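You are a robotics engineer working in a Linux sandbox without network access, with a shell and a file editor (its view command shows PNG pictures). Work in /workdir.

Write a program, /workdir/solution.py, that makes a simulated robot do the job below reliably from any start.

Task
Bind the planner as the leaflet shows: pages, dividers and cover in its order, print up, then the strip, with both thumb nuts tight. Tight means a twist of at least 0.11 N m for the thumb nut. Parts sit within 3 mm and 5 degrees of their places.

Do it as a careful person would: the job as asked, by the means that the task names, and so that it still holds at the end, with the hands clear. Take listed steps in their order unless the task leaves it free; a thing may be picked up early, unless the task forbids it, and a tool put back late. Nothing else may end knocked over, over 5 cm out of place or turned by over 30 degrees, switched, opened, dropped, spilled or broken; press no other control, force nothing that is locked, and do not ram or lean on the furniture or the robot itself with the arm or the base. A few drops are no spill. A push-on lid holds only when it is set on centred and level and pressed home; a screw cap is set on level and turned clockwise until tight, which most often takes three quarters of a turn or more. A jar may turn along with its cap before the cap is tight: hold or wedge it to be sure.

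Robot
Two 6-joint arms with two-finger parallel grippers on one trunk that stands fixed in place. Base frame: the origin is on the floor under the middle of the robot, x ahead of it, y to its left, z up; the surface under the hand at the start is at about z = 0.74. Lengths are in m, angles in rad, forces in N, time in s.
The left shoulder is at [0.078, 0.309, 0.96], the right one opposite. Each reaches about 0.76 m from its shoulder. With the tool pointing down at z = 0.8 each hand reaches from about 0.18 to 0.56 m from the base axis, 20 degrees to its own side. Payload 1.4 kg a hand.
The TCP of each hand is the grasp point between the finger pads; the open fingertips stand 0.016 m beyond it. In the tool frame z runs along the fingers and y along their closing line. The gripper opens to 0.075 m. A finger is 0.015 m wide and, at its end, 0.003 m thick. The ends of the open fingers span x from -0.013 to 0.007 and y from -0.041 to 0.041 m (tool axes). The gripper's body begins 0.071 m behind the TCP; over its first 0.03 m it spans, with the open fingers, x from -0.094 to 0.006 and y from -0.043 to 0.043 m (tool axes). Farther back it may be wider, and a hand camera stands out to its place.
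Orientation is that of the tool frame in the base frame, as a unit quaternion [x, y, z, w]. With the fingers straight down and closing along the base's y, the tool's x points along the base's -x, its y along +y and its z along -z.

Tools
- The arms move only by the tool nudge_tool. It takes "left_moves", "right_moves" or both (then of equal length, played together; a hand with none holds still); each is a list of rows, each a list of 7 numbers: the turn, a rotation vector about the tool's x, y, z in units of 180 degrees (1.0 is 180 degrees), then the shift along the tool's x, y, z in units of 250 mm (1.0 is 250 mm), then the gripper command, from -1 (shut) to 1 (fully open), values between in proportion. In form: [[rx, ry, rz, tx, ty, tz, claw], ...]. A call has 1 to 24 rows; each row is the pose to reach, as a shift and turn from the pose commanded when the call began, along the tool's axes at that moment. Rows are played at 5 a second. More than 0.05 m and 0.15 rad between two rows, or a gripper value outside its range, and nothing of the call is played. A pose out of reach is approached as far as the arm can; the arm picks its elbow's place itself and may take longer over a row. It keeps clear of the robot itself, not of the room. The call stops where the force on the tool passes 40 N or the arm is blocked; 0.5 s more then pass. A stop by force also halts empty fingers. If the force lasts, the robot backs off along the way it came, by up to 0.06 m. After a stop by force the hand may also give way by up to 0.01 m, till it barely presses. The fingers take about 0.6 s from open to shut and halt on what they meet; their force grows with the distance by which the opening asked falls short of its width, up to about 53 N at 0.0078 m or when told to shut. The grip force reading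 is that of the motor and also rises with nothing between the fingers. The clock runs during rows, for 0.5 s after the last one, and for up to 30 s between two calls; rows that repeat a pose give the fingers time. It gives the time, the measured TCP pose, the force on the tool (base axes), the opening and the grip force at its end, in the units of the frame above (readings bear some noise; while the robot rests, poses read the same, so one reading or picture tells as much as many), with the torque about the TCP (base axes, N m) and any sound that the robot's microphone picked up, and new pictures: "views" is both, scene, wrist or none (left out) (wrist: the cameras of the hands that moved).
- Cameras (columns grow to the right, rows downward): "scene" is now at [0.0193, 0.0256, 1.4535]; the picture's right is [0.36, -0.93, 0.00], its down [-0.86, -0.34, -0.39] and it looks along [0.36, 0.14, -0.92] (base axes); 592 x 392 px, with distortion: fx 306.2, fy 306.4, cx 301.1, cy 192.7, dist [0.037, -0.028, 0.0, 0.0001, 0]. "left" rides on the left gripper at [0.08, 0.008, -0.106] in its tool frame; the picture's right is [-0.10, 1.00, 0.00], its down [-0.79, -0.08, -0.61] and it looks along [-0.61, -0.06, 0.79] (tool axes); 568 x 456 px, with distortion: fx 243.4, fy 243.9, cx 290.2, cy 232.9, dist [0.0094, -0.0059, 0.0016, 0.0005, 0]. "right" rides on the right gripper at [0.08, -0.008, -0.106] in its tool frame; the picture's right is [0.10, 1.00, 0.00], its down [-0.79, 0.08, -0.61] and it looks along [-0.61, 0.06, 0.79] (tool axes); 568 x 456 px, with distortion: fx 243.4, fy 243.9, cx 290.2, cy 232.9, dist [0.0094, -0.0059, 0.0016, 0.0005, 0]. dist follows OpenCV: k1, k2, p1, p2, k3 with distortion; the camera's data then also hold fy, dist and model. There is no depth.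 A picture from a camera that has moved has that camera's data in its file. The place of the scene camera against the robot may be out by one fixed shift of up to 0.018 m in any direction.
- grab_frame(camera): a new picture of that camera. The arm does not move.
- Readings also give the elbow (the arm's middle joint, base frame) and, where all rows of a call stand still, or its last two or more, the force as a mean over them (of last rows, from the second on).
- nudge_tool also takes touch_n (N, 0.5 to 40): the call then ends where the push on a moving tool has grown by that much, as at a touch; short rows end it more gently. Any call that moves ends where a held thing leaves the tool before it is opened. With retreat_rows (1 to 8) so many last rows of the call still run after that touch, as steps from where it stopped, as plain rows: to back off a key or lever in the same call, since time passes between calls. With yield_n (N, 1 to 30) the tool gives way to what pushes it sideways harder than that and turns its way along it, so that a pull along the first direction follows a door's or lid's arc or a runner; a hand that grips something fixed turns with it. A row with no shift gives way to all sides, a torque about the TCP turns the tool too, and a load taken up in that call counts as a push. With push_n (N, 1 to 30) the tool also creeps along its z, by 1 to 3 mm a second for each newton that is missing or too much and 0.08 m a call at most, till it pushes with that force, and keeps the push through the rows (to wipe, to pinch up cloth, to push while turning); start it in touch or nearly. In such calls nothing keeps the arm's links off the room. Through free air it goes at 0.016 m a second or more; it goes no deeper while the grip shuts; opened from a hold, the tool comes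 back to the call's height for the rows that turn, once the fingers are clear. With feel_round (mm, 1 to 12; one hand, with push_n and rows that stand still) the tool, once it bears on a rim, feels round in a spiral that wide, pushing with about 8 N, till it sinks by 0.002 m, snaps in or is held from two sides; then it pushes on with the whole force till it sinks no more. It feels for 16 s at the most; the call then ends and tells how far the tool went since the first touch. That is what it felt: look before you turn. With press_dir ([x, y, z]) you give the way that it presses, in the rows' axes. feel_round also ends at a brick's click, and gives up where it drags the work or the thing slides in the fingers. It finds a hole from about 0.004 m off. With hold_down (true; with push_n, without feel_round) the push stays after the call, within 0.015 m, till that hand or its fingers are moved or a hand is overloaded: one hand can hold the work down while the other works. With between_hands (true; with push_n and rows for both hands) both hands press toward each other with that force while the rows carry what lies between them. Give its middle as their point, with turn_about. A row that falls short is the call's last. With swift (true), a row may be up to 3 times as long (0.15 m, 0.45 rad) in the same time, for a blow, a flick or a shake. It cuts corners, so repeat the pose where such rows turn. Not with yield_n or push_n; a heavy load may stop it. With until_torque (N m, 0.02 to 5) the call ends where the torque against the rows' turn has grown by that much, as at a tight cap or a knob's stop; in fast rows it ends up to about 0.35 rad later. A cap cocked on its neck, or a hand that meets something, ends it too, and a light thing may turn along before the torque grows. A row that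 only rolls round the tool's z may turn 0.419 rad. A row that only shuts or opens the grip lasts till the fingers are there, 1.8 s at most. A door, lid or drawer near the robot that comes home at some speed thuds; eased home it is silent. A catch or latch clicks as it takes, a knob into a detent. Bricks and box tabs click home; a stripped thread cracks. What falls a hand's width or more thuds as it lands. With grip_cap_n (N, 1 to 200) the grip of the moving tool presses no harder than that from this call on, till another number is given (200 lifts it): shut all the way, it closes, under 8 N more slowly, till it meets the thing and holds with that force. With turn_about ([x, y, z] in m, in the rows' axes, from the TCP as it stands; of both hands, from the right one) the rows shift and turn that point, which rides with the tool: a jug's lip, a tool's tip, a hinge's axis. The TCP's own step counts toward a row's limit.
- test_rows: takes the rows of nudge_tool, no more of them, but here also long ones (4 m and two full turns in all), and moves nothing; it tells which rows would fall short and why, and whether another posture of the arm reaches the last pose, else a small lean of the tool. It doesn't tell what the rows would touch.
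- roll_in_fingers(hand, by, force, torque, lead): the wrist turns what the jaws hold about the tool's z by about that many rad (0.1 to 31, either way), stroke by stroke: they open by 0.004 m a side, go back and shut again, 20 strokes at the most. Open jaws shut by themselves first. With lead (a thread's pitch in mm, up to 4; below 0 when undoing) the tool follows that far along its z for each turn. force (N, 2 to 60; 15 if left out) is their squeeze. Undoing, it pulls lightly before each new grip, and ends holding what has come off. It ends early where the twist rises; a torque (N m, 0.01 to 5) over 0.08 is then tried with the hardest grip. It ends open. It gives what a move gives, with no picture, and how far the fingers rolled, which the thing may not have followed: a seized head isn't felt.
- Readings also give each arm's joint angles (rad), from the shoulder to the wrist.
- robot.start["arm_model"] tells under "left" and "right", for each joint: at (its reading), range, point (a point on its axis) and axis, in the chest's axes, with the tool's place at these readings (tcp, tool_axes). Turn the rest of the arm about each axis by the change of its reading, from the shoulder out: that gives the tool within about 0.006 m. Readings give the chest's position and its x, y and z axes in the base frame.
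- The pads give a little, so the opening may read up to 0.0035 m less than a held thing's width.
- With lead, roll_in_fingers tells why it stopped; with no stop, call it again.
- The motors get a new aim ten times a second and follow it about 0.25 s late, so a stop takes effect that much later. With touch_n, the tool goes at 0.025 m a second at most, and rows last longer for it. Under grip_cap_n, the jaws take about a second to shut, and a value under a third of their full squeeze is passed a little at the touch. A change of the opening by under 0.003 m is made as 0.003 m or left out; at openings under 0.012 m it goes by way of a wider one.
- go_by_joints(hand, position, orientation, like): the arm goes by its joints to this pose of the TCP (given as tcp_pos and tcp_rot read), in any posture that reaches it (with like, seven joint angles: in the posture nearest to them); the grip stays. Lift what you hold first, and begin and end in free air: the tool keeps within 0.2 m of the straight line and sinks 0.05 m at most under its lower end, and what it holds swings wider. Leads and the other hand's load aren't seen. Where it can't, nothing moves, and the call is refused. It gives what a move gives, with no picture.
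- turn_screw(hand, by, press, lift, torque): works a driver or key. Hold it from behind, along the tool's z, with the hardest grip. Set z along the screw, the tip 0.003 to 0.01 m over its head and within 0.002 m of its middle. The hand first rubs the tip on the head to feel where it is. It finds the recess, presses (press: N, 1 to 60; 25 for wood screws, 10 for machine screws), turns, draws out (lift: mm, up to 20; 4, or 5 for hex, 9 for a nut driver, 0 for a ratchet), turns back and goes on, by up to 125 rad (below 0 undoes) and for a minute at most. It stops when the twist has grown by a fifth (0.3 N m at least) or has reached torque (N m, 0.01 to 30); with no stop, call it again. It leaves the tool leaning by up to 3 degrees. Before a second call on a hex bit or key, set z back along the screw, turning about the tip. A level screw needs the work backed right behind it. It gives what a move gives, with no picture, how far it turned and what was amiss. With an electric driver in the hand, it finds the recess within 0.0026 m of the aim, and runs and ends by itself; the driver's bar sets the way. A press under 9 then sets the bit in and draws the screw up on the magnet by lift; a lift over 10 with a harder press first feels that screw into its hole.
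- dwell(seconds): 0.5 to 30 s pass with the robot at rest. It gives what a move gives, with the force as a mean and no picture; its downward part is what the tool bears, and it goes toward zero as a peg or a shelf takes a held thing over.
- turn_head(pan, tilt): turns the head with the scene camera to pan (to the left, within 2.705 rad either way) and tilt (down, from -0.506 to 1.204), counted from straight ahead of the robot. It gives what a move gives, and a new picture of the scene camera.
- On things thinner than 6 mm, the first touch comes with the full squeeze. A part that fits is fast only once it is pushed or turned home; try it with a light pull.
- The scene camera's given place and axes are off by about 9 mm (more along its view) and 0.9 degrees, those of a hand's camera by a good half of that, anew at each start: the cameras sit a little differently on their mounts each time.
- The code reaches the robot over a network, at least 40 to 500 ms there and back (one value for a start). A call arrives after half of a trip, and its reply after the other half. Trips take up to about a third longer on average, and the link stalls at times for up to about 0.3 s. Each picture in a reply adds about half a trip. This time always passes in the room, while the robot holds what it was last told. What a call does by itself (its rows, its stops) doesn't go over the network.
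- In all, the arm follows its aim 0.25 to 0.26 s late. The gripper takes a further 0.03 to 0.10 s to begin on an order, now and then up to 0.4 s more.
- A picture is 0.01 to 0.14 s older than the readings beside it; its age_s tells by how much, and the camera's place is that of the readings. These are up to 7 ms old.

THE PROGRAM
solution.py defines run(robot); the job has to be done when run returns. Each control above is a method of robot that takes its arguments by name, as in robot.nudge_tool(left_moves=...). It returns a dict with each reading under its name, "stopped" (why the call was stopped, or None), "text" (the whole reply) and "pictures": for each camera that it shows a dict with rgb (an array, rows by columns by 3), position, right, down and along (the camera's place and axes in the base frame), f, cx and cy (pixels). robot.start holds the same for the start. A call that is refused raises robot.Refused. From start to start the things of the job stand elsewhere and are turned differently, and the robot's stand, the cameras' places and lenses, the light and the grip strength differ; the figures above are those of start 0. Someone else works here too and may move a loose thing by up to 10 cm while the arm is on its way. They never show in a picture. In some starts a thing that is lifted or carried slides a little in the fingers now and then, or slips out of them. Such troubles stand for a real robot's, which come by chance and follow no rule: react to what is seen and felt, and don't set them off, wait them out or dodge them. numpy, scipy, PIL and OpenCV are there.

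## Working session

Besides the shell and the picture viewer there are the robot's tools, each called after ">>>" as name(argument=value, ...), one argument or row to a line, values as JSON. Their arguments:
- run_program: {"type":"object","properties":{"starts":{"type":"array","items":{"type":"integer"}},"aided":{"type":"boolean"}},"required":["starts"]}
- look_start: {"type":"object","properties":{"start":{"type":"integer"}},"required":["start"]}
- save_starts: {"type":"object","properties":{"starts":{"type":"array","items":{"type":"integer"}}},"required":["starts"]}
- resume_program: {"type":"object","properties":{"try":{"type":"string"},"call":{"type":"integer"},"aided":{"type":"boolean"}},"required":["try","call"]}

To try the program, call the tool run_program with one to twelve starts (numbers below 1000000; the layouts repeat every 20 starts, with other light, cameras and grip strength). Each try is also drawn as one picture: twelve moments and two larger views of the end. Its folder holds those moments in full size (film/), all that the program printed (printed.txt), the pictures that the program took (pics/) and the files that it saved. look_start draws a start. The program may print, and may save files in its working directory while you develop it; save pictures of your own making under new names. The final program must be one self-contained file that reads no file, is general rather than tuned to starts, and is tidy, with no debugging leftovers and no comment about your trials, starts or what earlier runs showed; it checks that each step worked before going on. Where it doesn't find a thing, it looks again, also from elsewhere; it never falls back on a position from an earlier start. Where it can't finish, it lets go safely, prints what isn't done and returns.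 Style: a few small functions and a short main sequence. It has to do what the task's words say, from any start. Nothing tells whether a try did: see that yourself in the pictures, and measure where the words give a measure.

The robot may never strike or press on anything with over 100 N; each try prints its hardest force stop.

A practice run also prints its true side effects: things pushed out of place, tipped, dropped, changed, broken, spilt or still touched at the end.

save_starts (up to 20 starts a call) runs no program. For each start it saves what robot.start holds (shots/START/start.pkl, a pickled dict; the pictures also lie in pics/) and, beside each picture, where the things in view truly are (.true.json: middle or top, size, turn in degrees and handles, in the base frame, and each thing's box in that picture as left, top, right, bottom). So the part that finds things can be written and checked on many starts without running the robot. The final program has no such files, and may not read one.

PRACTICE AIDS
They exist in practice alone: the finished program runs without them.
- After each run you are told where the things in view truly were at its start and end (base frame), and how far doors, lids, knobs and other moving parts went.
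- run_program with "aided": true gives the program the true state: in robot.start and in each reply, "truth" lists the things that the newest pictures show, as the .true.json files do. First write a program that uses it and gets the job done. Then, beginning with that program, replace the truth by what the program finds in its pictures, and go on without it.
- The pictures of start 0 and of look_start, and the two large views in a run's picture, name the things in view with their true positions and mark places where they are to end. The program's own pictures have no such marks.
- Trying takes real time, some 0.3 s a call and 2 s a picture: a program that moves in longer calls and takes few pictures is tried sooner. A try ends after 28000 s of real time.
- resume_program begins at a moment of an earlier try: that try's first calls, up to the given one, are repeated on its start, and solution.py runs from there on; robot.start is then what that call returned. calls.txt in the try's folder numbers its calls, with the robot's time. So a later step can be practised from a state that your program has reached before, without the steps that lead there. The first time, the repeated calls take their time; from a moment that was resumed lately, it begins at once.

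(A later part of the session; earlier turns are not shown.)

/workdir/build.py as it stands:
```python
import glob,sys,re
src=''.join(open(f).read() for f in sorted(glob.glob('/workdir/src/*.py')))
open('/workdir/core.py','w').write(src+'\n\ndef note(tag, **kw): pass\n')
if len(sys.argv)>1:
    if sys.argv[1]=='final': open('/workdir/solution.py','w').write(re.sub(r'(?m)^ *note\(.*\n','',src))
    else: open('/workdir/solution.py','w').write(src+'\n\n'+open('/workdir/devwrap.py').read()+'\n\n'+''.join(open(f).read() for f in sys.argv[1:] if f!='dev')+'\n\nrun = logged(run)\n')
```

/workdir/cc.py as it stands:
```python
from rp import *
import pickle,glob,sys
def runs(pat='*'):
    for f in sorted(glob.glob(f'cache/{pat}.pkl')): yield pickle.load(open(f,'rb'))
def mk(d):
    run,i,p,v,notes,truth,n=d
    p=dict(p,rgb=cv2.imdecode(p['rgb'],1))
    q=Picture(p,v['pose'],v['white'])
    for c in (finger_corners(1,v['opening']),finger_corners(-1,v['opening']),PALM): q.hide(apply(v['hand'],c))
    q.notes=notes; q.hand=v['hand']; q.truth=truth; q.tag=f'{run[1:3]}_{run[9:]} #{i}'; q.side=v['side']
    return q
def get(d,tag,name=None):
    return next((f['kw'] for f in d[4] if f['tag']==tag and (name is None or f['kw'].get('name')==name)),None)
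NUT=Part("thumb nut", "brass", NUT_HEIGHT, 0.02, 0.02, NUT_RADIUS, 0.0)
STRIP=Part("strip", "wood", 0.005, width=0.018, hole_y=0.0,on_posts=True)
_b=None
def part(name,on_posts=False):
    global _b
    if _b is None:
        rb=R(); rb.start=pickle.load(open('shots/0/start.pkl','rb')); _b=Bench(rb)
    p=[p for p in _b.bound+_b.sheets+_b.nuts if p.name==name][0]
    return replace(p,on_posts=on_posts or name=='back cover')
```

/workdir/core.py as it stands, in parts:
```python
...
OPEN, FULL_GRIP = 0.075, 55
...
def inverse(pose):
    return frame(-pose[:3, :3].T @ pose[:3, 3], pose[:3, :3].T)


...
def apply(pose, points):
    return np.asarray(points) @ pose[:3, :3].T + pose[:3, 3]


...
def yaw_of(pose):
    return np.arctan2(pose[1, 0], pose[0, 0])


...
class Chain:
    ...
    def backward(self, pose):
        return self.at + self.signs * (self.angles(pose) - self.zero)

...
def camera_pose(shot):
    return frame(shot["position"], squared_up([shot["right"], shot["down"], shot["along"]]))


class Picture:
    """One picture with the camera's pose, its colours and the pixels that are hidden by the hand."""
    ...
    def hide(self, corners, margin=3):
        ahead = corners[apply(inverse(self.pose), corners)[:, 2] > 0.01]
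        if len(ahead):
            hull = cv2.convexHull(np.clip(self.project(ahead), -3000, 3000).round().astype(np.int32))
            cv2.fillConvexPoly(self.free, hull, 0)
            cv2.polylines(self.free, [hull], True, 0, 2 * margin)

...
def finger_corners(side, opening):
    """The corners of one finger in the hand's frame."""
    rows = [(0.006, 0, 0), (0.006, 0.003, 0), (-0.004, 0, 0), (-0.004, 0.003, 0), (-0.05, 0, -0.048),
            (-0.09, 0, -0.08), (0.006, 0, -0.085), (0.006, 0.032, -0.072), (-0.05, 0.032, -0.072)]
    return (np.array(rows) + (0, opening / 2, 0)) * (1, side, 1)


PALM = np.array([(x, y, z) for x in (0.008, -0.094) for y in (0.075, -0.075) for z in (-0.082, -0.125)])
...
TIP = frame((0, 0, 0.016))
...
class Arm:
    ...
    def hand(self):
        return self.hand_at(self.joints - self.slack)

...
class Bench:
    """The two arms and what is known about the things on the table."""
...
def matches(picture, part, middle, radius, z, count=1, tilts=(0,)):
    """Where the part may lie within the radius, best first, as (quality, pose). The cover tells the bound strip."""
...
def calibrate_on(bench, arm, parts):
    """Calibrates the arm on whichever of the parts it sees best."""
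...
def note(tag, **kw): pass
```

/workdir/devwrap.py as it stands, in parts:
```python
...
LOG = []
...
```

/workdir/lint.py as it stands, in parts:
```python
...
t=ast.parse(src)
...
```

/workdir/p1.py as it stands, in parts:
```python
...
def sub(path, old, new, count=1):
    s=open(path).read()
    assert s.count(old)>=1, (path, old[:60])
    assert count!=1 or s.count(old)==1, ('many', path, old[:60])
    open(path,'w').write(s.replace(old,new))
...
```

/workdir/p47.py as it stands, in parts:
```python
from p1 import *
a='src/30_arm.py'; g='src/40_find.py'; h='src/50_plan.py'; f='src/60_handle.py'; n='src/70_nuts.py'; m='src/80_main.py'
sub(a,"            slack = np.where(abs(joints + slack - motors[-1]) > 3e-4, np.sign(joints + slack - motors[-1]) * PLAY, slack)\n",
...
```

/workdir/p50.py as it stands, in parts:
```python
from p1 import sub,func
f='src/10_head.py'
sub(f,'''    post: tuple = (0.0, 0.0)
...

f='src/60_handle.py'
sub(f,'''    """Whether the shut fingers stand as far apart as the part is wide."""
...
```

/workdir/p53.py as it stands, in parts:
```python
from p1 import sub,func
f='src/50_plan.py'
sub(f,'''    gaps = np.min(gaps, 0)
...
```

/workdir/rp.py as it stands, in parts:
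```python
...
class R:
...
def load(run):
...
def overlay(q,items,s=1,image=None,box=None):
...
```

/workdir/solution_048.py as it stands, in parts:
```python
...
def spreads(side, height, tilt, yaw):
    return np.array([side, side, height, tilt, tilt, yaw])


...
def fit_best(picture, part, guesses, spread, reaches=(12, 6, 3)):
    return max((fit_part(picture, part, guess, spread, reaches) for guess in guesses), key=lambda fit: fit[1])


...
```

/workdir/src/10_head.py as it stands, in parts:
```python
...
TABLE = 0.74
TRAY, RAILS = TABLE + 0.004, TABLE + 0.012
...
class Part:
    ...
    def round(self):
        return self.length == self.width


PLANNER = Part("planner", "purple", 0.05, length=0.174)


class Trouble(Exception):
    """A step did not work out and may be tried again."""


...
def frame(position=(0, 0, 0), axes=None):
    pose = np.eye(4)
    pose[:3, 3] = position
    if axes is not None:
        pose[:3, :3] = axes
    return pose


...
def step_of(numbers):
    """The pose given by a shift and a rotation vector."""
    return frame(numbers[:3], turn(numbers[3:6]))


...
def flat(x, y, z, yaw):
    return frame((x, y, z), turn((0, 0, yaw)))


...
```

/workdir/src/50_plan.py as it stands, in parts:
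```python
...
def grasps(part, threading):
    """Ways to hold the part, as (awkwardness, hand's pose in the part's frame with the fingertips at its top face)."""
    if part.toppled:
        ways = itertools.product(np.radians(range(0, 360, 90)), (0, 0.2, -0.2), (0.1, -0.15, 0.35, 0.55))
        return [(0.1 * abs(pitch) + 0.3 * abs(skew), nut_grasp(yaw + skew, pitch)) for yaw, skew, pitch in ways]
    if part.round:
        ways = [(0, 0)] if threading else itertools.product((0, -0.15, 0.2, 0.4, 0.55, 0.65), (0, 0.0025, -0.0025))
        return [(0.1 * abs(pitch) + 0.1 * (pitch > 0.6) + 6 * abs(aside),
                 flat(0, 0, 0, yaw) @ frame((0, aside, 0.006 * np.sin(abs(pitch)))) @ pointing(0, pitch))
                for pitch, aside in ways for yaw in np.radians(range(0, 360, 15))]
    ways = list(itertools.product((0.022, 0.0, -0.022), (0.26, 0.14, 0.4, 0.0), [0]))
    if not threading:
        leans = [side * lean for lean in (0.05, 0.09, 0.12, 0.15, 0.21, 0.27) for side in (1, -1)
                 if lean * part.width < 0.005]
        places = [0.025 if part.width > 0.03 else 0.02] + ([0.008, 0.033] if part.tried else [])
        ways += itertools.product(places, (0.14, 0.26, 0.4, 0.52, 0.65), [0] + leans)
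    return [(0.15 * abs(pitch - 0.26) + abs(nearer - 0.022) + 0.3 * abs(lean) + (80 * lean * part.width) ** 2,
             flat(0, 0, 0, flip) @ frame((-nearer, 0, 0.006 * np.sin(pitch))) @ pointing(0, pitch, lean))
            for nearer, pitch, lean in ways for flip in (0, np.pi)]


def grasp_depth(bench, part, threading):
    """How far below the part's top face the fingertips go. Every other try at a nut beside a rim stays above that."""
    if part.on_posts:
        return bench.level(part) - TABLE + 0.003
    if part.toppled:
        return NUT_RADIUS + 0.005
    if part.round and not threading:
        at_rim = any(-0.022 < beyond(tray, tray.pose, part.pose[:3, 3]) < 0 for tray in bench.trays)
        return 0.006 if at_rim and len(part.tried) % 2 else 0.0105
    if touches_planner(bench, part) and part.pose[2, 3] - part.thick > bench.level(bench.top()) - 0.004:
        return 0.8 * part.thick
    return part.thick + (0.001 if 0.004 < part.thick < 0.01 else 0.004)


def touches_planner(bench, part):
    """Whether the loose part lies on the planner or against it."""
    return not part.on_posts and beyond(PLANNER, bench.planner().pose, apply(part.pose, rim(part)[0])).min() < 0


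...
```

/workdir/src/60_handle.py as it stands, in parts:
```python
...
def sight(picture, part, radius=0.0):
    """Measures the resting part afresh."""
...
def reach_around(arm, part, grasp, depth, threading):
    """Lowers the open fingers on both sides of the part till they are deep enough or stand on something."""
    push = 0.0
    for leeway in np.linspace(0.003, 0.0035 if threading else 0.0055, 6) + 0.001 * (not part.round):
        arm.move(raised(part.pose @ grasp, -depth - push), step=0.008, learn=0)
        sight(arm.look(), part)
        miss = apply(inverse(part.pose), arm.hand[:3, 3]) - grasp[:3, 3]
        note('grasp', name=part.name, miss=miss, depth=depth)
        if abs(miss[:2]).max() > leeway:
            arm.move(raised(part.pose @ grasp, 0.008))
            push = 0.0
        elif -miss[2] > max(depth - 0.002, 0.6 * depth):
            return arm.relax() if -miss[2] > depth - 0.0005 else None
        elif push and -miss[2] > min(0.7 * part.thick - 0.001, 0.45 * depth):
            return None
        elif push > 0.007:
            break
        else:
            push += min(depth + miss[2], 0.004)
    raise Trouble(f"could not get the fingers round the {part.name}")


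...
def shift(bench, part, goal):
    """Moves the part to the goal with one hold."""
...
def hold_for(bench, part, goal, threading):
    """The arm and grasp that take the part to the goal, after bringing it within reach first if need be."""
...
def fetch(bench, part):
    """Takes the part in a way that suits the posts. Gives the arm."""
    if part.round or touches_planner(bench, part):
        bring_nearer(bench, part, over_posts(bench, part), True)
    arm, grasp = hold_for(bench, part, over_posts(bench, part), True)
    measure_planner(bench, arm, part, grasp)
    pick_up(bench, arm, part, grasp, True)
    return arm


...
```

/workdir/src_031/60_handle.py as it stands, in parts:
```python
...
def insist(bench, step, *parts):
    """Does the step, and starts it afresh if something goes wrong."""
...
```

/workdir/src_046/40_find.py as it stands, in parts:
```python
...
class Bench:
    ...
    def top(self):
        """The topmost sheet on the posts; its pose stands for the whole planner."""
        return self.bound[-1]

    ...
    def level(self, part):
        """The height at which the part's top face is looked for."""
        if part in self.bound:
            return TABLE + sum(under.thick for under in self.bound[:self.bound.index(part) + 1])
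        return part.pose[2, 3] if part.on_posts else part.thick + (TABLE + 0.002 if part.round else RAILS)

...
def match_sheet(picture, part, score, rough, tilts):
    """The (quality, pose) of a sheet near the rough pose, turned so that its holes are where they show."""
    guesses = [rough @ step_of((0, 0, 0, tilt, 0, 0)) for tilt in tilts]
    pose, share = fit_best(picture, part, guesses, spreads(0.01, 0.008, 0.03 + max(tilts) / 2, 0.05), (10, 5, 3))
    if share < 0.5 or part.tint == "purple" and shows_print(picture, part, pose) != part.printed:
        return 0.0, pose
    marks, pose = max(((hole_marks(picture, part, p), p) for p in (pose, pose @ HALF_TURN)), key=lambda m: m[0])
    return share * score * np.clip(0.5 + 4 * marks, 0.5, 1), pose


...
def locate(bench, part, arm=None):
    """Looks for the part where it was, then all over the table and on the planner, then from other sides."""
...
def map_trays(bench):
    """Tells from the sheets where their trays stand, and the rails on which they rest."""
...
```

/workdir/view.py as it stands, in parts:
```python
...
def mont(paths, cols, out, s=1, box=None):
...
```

View /workdir/v/b.png

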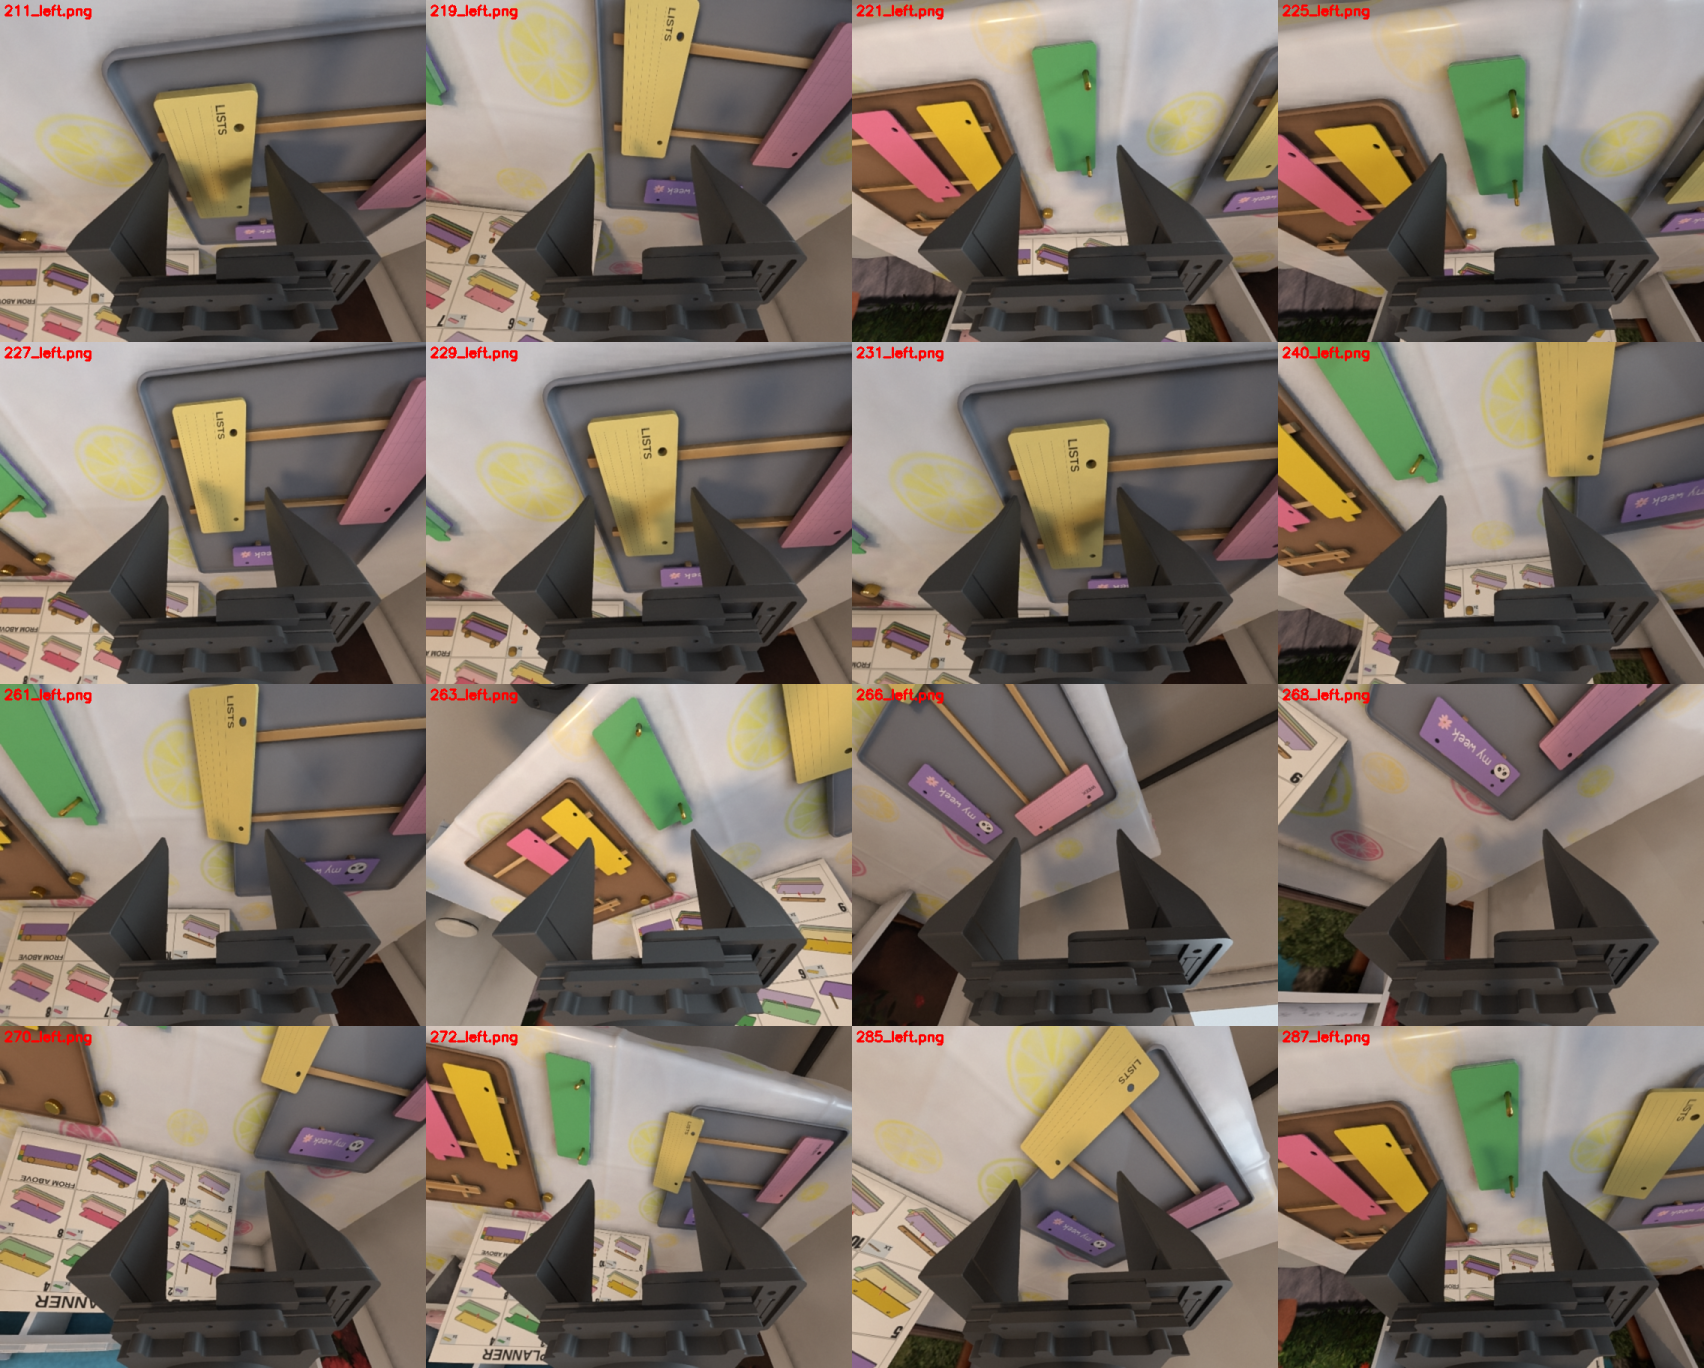

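```bash
cd /workdir && cat > u6.py <<'EOF'
from cc import *
import json,os,core
D='runs/048_start76/pics/'
def shot(f):
    s=json.load(open(D+f[:-3]+'json')); s['rgb']=cv2.imread(D+f)[...,::-1].copy(); return s
files=sorted(f for f in os.listdir(D) if f.endswith('_left.png'))
rb=R(); rb.start=pickle.load(open('shots/16/start.pkl','rb')); b=Bench(rb); arm=b.arms[0]
def look(f,opening=OPEN):
    s=shot(f); arm.joints=arm.chain.backward(camera_pose(s)@inverse(arm.mount)@inverse(TIP)); arm.slack=np.zeros(6)
    p=Picture(s,arm.hand@arm.eye,arm.white)
    for c in (finger_corners(1,opening),finger_corners(-1,opening),PALM): p.hide(apply(arm.hand,c))
    p.tag=f; return p
if os.path.exists('u6.pkl'): arm.offsets,arm.base,arm.eye,arm.white=pickle.load(open('u6.pkl','rb'))
else:
    it=iter(files if not files[0].startswith('000') else files[1:])
    arm.look=lambda: look(next(it)); arm.move=arm.travel=lambda *a,**k: True; b.use=lambda a:a
    calibrate_on(b,arm,b.blocks); pickle.dump((arm.offsets,arm.base,arm.eye,arm.white),open('u6.pkl','wb'))
def P(p): return '(%.0f %.0f %.0f yaw %.0f roll %.2f pitch %.2f)'%(p[0,3]*1e3,p[1,3]*1e3,(p[2,3]-.74)*1e3,np.degrees(yaw_of(p)),p[2,1],-p[2,0])
if __name__=='__main__':
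    print(files[:14],arm.offsets); Y=b.blocks[1]; ims=[]
    for n in (227,240,242,244,246,248,261,272,285,292,296,299,301,303,305,318,320,322,324,326):
        f='%03d_left.png'%n; p=look(f); out=[]
        for tilts in ((0,),(0,.3,-.3)):
            m=matches(p,Y,np.array((.397,.33,.76)),.12,.76,2,tilts); out.append(m[0] if m else (0,np.eye(4)))
        print(n,' | '.join('%.2f %s'%(q,P(x)) for q,x in out))
        if n in(240,261,285,292,296,299,301,303): ims.append(overlay(p,[(Y,x) for q,x in out]))
    mont(ims,4,'v/b.png',.75)
EOF
rm -f v/b.png; python3 u6.py
```

```text
['000_left.png', '006_left.png', '009_left.png', '011_left.png', '015_left.png', '018_left.png', '021_left.png', '024_left.png', '027_left.png', '030_left.png', '033_left.png', '036_left.png', '072_left.png', '074_left.png'] [ 0.    -0.007  0.023  0.008 -0.008 -0.037]
227 0.95 (392 390 20 yaw 3 roll -0.00 pitch -0.00) | 0.95 (392 390 20 yaw 3 roll -0.01 pitch -0.00)
240 0.33 (391 327 23 yaw 2 roll 0.01 pitch 0.00) | 0.46 (391 327 17 yaw 3 roll 0.35 pitch 0.00)
242 0.00 (0 0 -740 yaw 0 roll 0.00 pitch -0.00) | 0.58 (391 329 16 yaw 3 roll 0.37 pitch -0.00)
244 0.00 (0 0 -740 yaw 0 roll 0.00 pitch -0.00) | 0.00 (0 0 -740 yaw 0 roll 0.00 pitch -0.00)
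246 0.00 (0 0 -740 yaw 0 roll 0.00 pitch -0.00) | 0.00 (0 0 -740 yaw 0 roll 0.00 pitch -0.00)
248 0.55 (391 325 20 yaw 3 roll 0.00 pitch 0.00) | 0.79 (390 324 18 yaw 3 roll 0.36 pitch 0.01)
261 0.32 (390 330 15 yaw 2 roll -0.01 pitch -0.06) | 0.51 (390 328 17 yaw 3 roll 0.35 pitch 0.01)
272 0.50 (392 327 22 yaw 3 roll 0.02 pitch 0.00) | 0.62 (391 327 18 yaw 3 roll 0.36 pitch 0.00)
285 0.43 (391 328 23 yaw 2 roll -0.01 pitch -0.02) | 0.62 (391 328 17 yaw 3 roll 0.36 pitch 0.00)
292 0.00 (0 0 -740 yaw 0 roll 0.00 pitch -0.00) | 0.56 (389 329 17 yaw 3 roll 0.36 pitch -0.00)
296 0.35 (397 331 11 yaw 3 roll 0.00 pitch -0.00) | 0.46 (390 328 19 yaw 2 roll 0.35 pitch 0.01)
299 0.00 (0 0 -740 yaw 0 roll 0.00 pitch -0.00) | 0.57 (391 329 17 yaw 3 roll 0.37 pitch 0.00)
301 0.00 (0 0 -740 yaw 0 roll 0.00 pitch -0.00) | 0.00 (0 0 -740 yaw 0 roll 0.00 pitch -0.00)
303 0.00 (0 0 -740 yaw 0 roll 0.00 pitch -0.00) | 0.00 (0 0 -740 yaw 0 roll 0.00 pitch -0.00)
305 0.00 (0 0 -740 yaw 0 roll 0.00 pitch -0.00) | 0.79 (390 324 18 yaw 3 roll 0.36 pitch 0.02)
318 0.00 (0 0 -740 yaw 0 roll 0.00 pitch -0.00) | 0.00 (0 0 -740 yaw 0 roll 0.00 pitch -0.00)
320 0.00 (0 0 -740 yaw 0 roll 0.00 pitch -0.00) | 0.00 (0 0 -740 yaw 0 roll 0.00 pitch -0.00)
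322 0.00 (0 0 -740 yaw 0 roll 0.00 pitch -0.00) | 0.00 (0 0 -740 yaw 0 roll 0.00 pitch -0.00)
324 0.00 (0 0 -740 yaw 0 roll 0.00 pitch -0.00) | 0.00 (0 0 -740 yaw 0 roll 0.00 pitch -0.00)
326 0.50 (392 327 23 yaw 3 roll 0.01 pitch -0.00) | 0.62 (391 327 17 yaw 3 roll 0.37 pitch 0.00)
```

View /workdir/v/b.png

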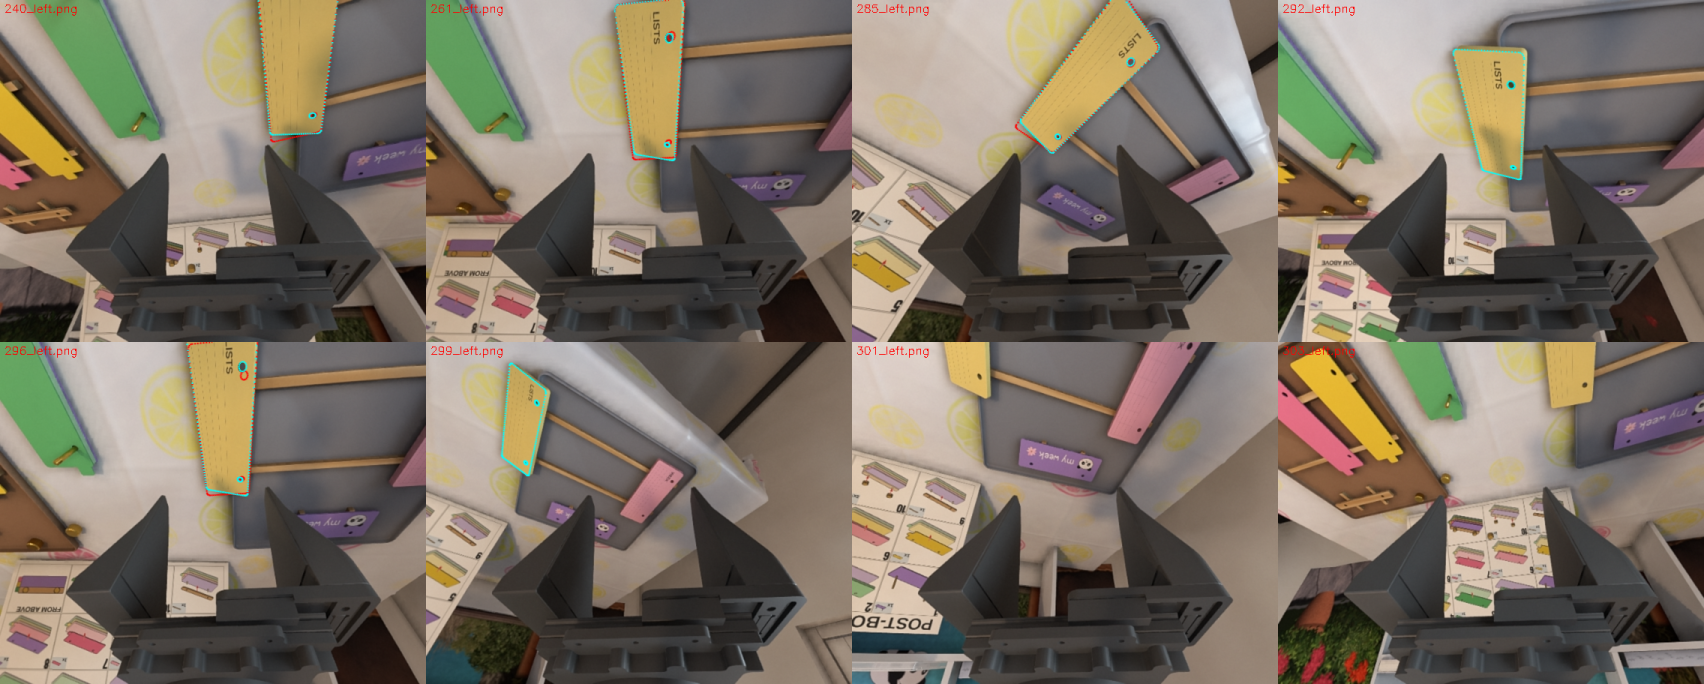

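```bash
cd /workdir && cp -r src src_048 && cat > p55.py <<'EOF'
from p1 import sub,func
sub('src/10_head.py','''        return self.length == self.width
''','''        return self.length == self.width

    @property
    def slope(self):
        """How steeply the sheet leans across its width with one edge on the ground, as on a tray's rim; else zero."""
        slope = self.pose[2, 1]
        grounded = self.pose[2, 3] - abs(slope) * self.width / 2 - self.thick < TABLE + 0.007
        return slope if grounded and abs(slope) > 0.15 and self.width > 0.03 else 0.0
''')
f='src/40_find.py'
sub(f,'''    guesses = [rough @ step_of((0, 0, 0, tilt, 0, 0)) for tilt in tilts]
    pose, share = fit_best(picture, part, guesses, spreads(0.01, 0.008, 0.03 + max(tilts) / 2, 0.05), (10, 5, 3))
''','''    def fit(tilts):
        guesses = [rough @ step_of((0, 0, 0, tilt, 0, 0)) for tilt in tilts]
        return fit_best(picture, part, guesses, spreads(0.01, 0.008, 0.03 + max(tilts) / 2, 0.05), (10, 5, 3))

    pose, share = fit(tilts)
    if share < 0.88 and part.tried and part.width > 0.03 and not any(tilts):
        leaning = fit((0.3, -0.3))
        pose, share = leaning if leaning[1] > share + 0.08 else (pose, share)
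''')
f='src/50_plan.py'
sub(f,'''    ways = list(itertools.product((0.022, 0.0, -0.022), (0.26, 0.14, 0.4, 0.0), [0]))
    if not threading:
''','''    ways, righted = list(itertools.product((0.022, 0.0, -0.022), (0.26, 0.14, 0.4, 0.0), [0])), np.eye(4)
    if not threading:
        righted = step_of((0, 0, 0, np.clip(part.slope, -0.15, 0.15) - part.slope, 0, 0))
''')
sub(f,'''             flat(0, 0, 0, flip) @ frame((-nearer,''','''             righted @ flat(0, 0, 0, flip) @ frame((-nearer,''')
sub(f,'''    if part.on_posts:
        return bench.level(part) - TABLE + 0.003
''','''    if part.slope and not threading:
        return part.thick + 0.006
    if part.on_posts:
        return bench.level(part) - TABLE + 0.003
''')
f='src/60_handle.py'
sub(f,'''        note('grasp', name=part.name''','''        miss[:2] -= miss[2] * part.pose[2, :2] / part.pose[2, 2]
        note('grasp', name=part.name''')
sub(f,'if part.round or touches_planner(bench, part):','if part.round or part.slope or touches_planner(bench, part):')
EOF
python3 p55.py && python3 build.py && python3 lint.py; cat > u7.py <<'EOF'
from u6 import *
Y=b.blocks[1]; Y.tried=[np.eye(4)]
for n in (219,227,240,261,285,292):
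    p=look('%03d_left.png'%n); m=matches(p,Y,np.array((.397,.35,.76)),.12,.76,2); print(n,'%.2f'%m[0][0],P(m[0][1]))
    if n==285: Y.pose=m[0][1]
sight(p,Y,.03); print('sight',P(Y.pose),Y.slope)
g=grasps(Y,False); print([round((Y.pose@x)[2,1],2) for c,x in g[:4]],grasp_depth(b,Y,False))
EOF
python3 u7.py; cat > x2.py <<'EOF'

def run(robot):
    st0 = dict(robot.start); st0['pictures'] = {s: robot.grab_frame(camera=s)['pictures'][s] for s in ('left', 'right')}
    robot.start = st0
    b = Bench(robot); r = np.radians
    calibrate_on(b, b.arms[0], b.blocks[2:]); calibrate_on(b, b.arms[1], b.dividers[1:])
    for p, (x, y, yaw) in zip(b.sheets, [(.383, .474, 3), (.392, -.163, 0), (.388, .386, 3), (.392, .013, 0), (.378, .562, 3), (.392, -.075, 0), (.533, .483, -87), (.539, -.125, -90)]):
        p.pose = flat(x, y, RAILS + p.thick, r(yaw))
    map_trays(b)
    b.nuts[0].pose, b.nuts[1].pose = flat(.573, -.002, .7575, 0), flat(.543, .081, .7535, 0)
    for p in b.sheets[:2]: p.on_posts = True; b.bound.append(p)
    for p in b.bound: p.pose = flat(.351, .145, b.level(p), 0)
    locate(b, b.top())
    def show(tag, p):
        T = next(e['r']['truth'] for e in LOG[::-1] if e['r'].get('truth'))
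        print(tag, p.pose[:3, 3].round(3), 'slope %.2f' % p.slope, [(t['name'], t['centre'], t['tilt']) for t in T if 'yellow' in t['name']])
    Y, D = b.sheets[2:4]; Y.tried = [np.eye(4)]
    locate(b, Y); show('found', Y); note('state', bench=b)
    insist(b, bind, Y); show('bound', Y)
    goal = flat(.39, .327, RAILS + D.thick, r(3))
    def put(b):
        locate(b, D); hold_for(b, D, goal, False); shift(b, D, goal)
    insist(b, put); show('on rim', D)
    insist(b, bind, D); show('bound', D)
EOF
python3 build.py dev x2.py
```

```text
undefined []
1843 lines
219 0.83 (393 389 20 yaw 3 roll -0.00 pitch 0.00)
227 0.95 (392 390 20 yaw 3 roll -0.00 pitch -0.00)
240 0.46 (391 327 17 yaw 2 roll 0.35 pitch 0.00)
261 0.51 (390 328 17 yaw 3 roll 0.35 pitch 0.01)
285 0.62 (391 328 17 yaw 3 roll 0.36 pitch 0.00)
292 0.56 (389 329 17 yaw 3 roll 0.36 pitch -0.00)
sight (389 329 17 yaw 3 roll 0.36 pitch -0.00) 0.3593806383315426
[np.float64(0.16), np.float64(-0.16), np.float64(0.16), np.float64(-0.16)] 0.014
```

```bash
cd /workdir && cat x2.py && ls && wc -l solution.py src/*
```

```text
def run(robot):
    st0 = dict(robot.start); st0['pictures'] = {s: robot.grab_frame(camera=s)['pictures'][s] for s in ('left', 'right')}
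    robot.start = st0
    b = Bench(robot); r = np.radians
    calibrate_on(b, b.arms[0], b.blocks[2:]); calibrate_on(b, b.arms[1], b.dividers[1:])
    for p, (x, y, yaw) in zip(b.sheets, [(.383, .474, 3), (.392, -.163, 0), (.388, .386, 3), (.392, .013, 0), (.378, .562, 3), (.392, -.075, 0), (.533, .483, -87), (.539, -.125, -90)]):
        p.pose = flat(x, y, RAILS + p.thick, r(yaw))
    map_trays(b)
    b.nuts[0].pose, b.nuts[1].pose = flat(.573, -.002, .7575, 0), flat(.543, .081, .7535, 0)
    for p in b.sheets[:2]: p.on_posts = True; b.bound.append(p)
    for p in b.bound: p.pose = flat(.351, .145, b.level(p), 0)
    locate(b, b.top())
    def show(tag, p):
        T = next(e['r']['truth'] for e in LOG[::-1] if e['r'].get('truth'))
        print(tag, p.pose[:3, 3].round(3), 'slope %.2f' % p.slope, [(t['name'], t['centre'], t['tilt']) for t in T if 'yellow' in t['name']])
    Y, D = b.sheets[2:4]; Y.tried = [np.eye(4)]
    locate(b, Y); show('found', Y); note('state', bench=b)
    insist(b, bind, Y); show('bound', Y)
    goal = flat(.39, .327, RAILS + D.thick, r(3))
    def put(b):
        locate(b, D); hold_for(b, D, goal, False); shift(b, D, goal)
    insist(b, put); show('on rim', D)
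    insist(b, bind, D); show('bound', D)
__pycache__
an1.py
an2.py
an3.py
an4.py
an4b.py
an5.py
an6.py
att.pkl
body.pkl
bs.py
build.py
cache
cache.py
cal.pkl
cc.py
core.py
core_before_tidy.py
core_old.py
d1.txt
d2.txt
dev.py
devwrap.py
dry.py
ds.py
e1.py
e10.py
e11.py
e12.py
e13.py
e14.py
e15.py
e16.py
e2.py
e3.py
e4.py
e5.py
e6.py
e6b.py
e7.py
e8.py
e9.py
e_state.py
kin.py
lg.py
lint.py
mkx.py
np_.py
nutpics.pkl
nv.py
o1.txt
o2.txt
o46.txt
o54a.pkl
o54b.pkl
o59.pkl
o65.pkl
o_40.txt
o_41.txt
p1.py
p10.py
p11.py
p12.py
p13.py
p14.py
p15.py
p16.py
p2.py
p3.py
p4.py
p40.py
p41.py
p42.py
p43.py
p44.py
p45.py
p46.py
p47.py
p5.py
p50.py
p51.py
p52.py
p53.py
p54.py
p55.py
p6.py
p7.py
p8.py
p9.py
pics
posts.pkl
pulls.pkl
pv.py
rp.py
runs
shots
solution.py
solution_048.py
src
src_018
src_031
src_034
src_037
src_038
src_040
src_045
src_046
src_048
st.py
start0
t1.py
t10.py
t11.py
t12.py
t13.py
t14.py
t15.py
t16.py
t17.py
t18.py
t19.py
t2.py
t20.py
t21.py
t22.py
t23.py
t24.py
t25.py
t26.py
t27.py
t28.py
t29.py
t3.py
t30.py
t31.py
t32.py
t33.py
t34.py
t35.py
t36.py
t37.py
t38.py
t39.py
t4.py
t40.py
t41.py
t42.py
t43.py
t44.py
t45.py
t46.py
t47.py
t48.py
t49.py
t5.py
t50.py
t51.py
t52.py
t53.py
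t54.py
t55.py
t56.py
t57.py
t58.py
t59.py
t6.py
t60.py
t61.py
t62.py
t63.py
t64.py
t65.py
t66.py
t67.py
t68.py
t69.py
t7.py
t70.py
t71.py
t72.py
t73.py
t74.py
t75.py
t76.py
t77.py
t78.py
t79.py
t8.py
t80.py
t81.py
t82.py
t83.py
t84.py
t85.py
t86.py
t87.py
t9.py
tr.py
u1.py
u2.py
u3.py
u4.py
u5.py
u6.pkl
u6.py
u7.py
v
view.py
vis.py
x1.py
x2.py
x_state.py
  1975 solution.py
   206 src/10_head.py
   394 src/20_vision.py
   260 src/30_arm.py
   227 src/40_find.py
   185 src/50_plan.py
   298 src/60_handle.py
    92 src/65_topple.py
   159 src/70_nuts.py
    49 src/80_main.py
  3845 total
```

>>> resume_program(
  try="048_start76",
  call=242,
  aided=true,
)

```text
start 76: the program ran to its end; ended at 1084 s after 181 calls; force stops 0; side effects: none; picture: runs/049_start76/film.png
truly, at the start (base frame, m): planner back cover middle [0.455, 0.226, 0.764], turned -148.0 degrees; green page block middle [0.389, 0.474, 0.756], turned 3.0 degrees; green divider middle [0.398, -0.163, 0.753], turned 0.0 degrees; yellow page block middle [0.394, 0.386, 0.756], turned 3.0 degrees; yellow divider middle [0.398, 0.013, 0.753], turned 0.0 degrees; pink page block middle [0.383, 0.562, 0.756], turned 3.0 degrees; pink divider middle [0.398, -0.075, 0.753], turned 0.0 degrees; planner front cover middle [0.538, 0.483, 0.753], turned -87.0 degrees; binding strip middle [0.545, -0.125, 0.754], turned -90.0 degrees; thumb nut middle [0.578, -0.002, 0.751], turned 125.0 degrees; thumb nut middle [0.548, 0.081, 0.747], turned 177.0 degrees; brown divider tray middle [0.45, -0.075, 0.746], turned -90.0 degrees; grey page tray middle [0.444, 0.477, 0.746], turned -87.0 degrees; planner leaflet middle [0.74, 0.124, 0.873], turned -93.0 degrees
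truly, at the end (base frame, m): planner back cover middle [0.356, 0.145, 0.764], turned 0.0 degrees; green page block middle [0.356, 0.145, 0.747], turned 0.0 degrees; green divider middle [0.361, 0.146, 0.752], turned 0.0 degrees; yellow page block middle [0.356, 0.145, 0.757], turned 0.0 degrees; yellow divider middle [0.362, 0.146, 0.762], turned 0.0 degrees; pink divider middle [0.398, -0.075, 0.753], turned 0.0 degrees; planner front cover middle [0.538, 0.484, 0.753], turned -87.0 degrees; binding strip middle [0.545, -0.125, 0.754], turned -90.0 degrees; thumb nut middle [0.578, -0.002, 0.751], turned 125.0 degrees; thumb nut middle [0.548, 0.081, 0.747], turned 177.0 degrees; brown divider tray middle [0.45, -0.075, 0.746], turned -90.0 degrees; grey page tray middle [0.444, 0.479, 0.746], turned -87.0 degrees; planner leaflet middle [0.74, 0.124, 0.873], turned -93.0 degrees
found [0.39  0.33  0.757] slope 0.36 [('yellow page block', [0.393, 0.327, 0.754], 21), ('yellow divider', [0.398, 0.013, 0.753], 0)]
Trying again: lost hold of the yellow pages.
bound [0.353 0.149 0.761] slope 0.00 [('yellow page block', [0.356, 0.145, 0.757], 0), ('yellow divider', [0.398, 0.013, 0.753], 0)]
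on rim [0.392 0.327 0.75 ] slope 0.31 [('yellow page block', [0.356, 0.145, 0.757], 0), ('yellow divider', [0.4, 0.323, 0.75], 18)]
bound [0.353 0.15  0.763] slope 0.00 [('yellow page block', [0.356, 0.145, 0.757], 0), ('yellow divider', [0.362, 0.146, 0.762], 0)]
calls 181 cpu 104
```

```bash
cd /workdir && python3 build.py && python3 lint.py && python3 build.py final && grep -c 'note(' solution.py; wc -l solution.py; nproc; uptime; for d in runs/04*; do echo $d $(stat -c '%y' $d/film.png | cut -c12-19) $(ls -tr $d/pics | head -1 | xargs -I{} stat -c '%y' $d/pics/{} | cut -c12-19) $(tail -1 $d/calls.txt | cut -c1-30); done; python3 tr.py 049_start76 sight grasp gripped trouble | head -40
```

```text
undefined []
1843 lines
0
1842 solution.py
2
 23:45:19 up 22:18,  0 users,  load average: 0.53, 0.33, 0.22
runs/040_start40 00:00:00 00:00:00 1196 2847.1 s nudge_tool
runs/040_start41 00:00:00 00:00:00 1063 2497.9 s nudge_tool
runs/040_start43 00:00:00 00:00:00 550 1355.1 s nudge_tool
runs/040_start44 00:00:00 00:00:00 474 1143.3 s nudge_tool
runs/040_start48 00:00:00 00:00:00 628 1508.5 s nudge_tool
runs/040_start54 00:00:00 00:00:00 241 628.2 s nudge_tool
runs/041_start54 00:00:00 00:00:00 317 828.3 s grab_frame
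runs/042_start54 00:00:00 00:00:00 293 736.1 s grab_frame
runs/043_start63 00:00:00 00:00:00 1600 4454.0 s nudge_tool
runs/043_start64 00:00:00 00:00:00 1517 3901.0 s nudge_tool
runs/043_start68 00:00:00 00:00:00 1070 2425.8 s nudge_tool
runs/043_start74 00:00:00 00:00:00 1106 2452.9 s nudge_tool
runs/044_start66 00:00:00 00:00:00 1024 2459.6 s nudge_tool
runs/044_start69 00:00:00 00:00:00 1109 2681.0 s nudge_tool
runs/044_start75 00:00:00 00:00:00 981 2672.2 s nudge_tool
runs/044_start77 00:00:00 00:00:00 1047 2687.5 s nudge_tool
runs/044_start78 00:00:00 00:00:00 1141 2810.0 s nudge_tool
runs/045_start62 00:00:00 00:00:00 1104 2606.4 s nudge_tool
runs/045_start65 00:00:00 00:00:00 1024 2506.1 s nudge_tool
runs/045_start67 00:00:00 00:00:00 1192 3077.7 s nudge_tool
runs/045_start71 00:00:00 00:00:00 1027 2485.4 s nudge_tool
runs/045_start72 00:00:00 00:00:00 1197 3047.4 s nudge_tool
runs/045_start83 00:00:00 00:00:00 1280 2968.3 s nudge_tool
runs/046_start103 00:00:00 00:00:00 1348 3171.8 s nudge_tool
runs/046_start70 00:00:00 00:00:00 1036 2423.9 s nudge_tool
runs/046_start73 00:00:00 00:00:00 698 1638.8 s nudge_tool
runs/047_start73 00:00:00 00:00:00 652 1558.6 s grab_frame
runs/048_start76 00:00:00 00:00:00 724 1872.3 s nudge_tool
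runs/048_start79 00:00:00 00:00:00 1141 2832.1 s nudge_tool
runs/049_start76 00:00:00 00:00:00 423 1084.1 s grab_frame
60#28 sight yellow pages share=0.971 pose=(390 330 17.9 3d) was=(390 330 18.8 3d)
62#29 sight yellow pages share=0.977 pose=(389 330 17.4 3d) was=(390 330 17.9 3d)
64#30 sight yellow pages share=0.948 pose=(390 331 16.9 3d) was=(389 330 17.4 3d)
64#30 grasp yellow pages miss=-2.0 0.3 -11.3 depth=0.014
66#31 sight yellow pages share=0.971 pose=(389 330 16.7 3d) was=(390 331 16.9 3d)
66#31 grasp yellow pages miss=-1.9 0.2 -11.3 depth=0.014
67#31 gripped yellow pages opening=0.0559
68 nudge_tool !! stopped in row 9 (left hand): the held thing left the tool; the commanded pose is now the measured one  t: 824.8 left_tcp_pos: [0.372, 0.355, 0.828] left_tcp_rot: [-0.038, 0.988, 0.044, 0.142] left_wrist_force: [-0.7, 0.0, -0.5] left_torque: [-0.02, -0.02, -0.01] left_opening: 0.027 left_finger_force: 0
69#31 trouble lost hold of the yellow pages
77#34 sight yellow pages share=0.971 pose=(391 326 16.1 3d) was=(392 326 16.7 3d)
79#35 sight yellow pages share=0.983 pose=(391 326 15.9 3d) was=(391 326 16.1 3d)
81#36 sight yellow pages share=0.971 pose=(391 326 14.6 3d) was=(391 326 15.9 3d)
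81#36 grasp yellow pages miss=-3.0 1.0 -11.0 depth=0.014
83#37 sight yellow pages share=0.977 pose=(390 326 14.2 3d) was=(391 326 14.6 3d)
83#37 grasp yellow pages miss=-3.0 1.0 -11.1 depth=0.014
84#37 gripped yellow pages opening=0.0555
93#39 sight green divider share=0.95 pose=(352 149 12.5 -1d) was=(353 148 12.3 -1d)
96#40 sight green divider share=0.957 pose=(352 149 12.4 -1d) was=(352 149 12.5 -1d)
98#41 sight yellow pages share=0.988 pose=(381 473 20.0 3d) was=(381 473 19.8 3d)
100#42 sight yellow pages share=0.988 pose=(380 473 19.9 3d) was=(381 473 20.0 3d)
102#43 sight yellow pages share=0.988 pose=(380 473 20.2 3d) was=(380 473 19.9 3d)
102#43 grasp yellow pages miss=0.3 0.2 -10.0 depth=0.009
104#43 gripped yellow pages opening=0.0555
124#51 sight yellow divider share=0.965 pose=(388 16 14.6 -0d) was=(388 15 14.7 -0d)
126#52 sight yellow divider share=0.872 pose=(388 16 14.7 -0d) was=(388 16 14.6 -0d)
128#53 sight yellow divider share=0.919 pose=(387 16 14.7 -0d) was=(388 16 14.7 -0d)
128#53 grasp yellow divider miss=0.9 -1.1 -4.3 depth=0.006
129#53 gripped yellow divider opening=0.0551
140#56 sight yellow divider share=0.942 pose=(391 328 10.3 3d) was=(392 327 10.0 3d)
142#57 sight yellow divider share=0.901 pose=(391 328 9.9 3d) was=(391 328 10.3 3d)
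144#58 sight yellow divider share=0.872 pose=(391 328 9.9 3d) was=(391 328 9.9 3d)
144#58 grasp yellow divider miss=-0.8 0.4 -5.4 depth=0.008
146#59 sight yellow divider share=0.89 pose=(390 327 9.7 3d) was=(391 328 9.9 3d)
146#59 grasp yellow divider miss=-0.7 0.3 -5.3 depth=0.008
147#59 gripped yellow divider opening=0.0548
156#61 sight yellow pages share=0.979 pose=(353 149 20.7 -1d) was=(353 149 20.9 -0d)
159#62 sight yellow pages share=0.979 pose=(352 149 20.8 -1d) was=(353 149 20.7 -1d)
162#63 sight yellow divider share=0.965 pose=(382 476 13.9 3d) was=(383 475 13.9 4d)
164#64 sight yellow divider share=0.948 pose=(382 475 14.1 3d) was=(382 476 13.9 3d)
166#65 sight yellow divider share=0.93 pose=(382 475 13.9 4d) was=(382 475 14.1 3d)
```

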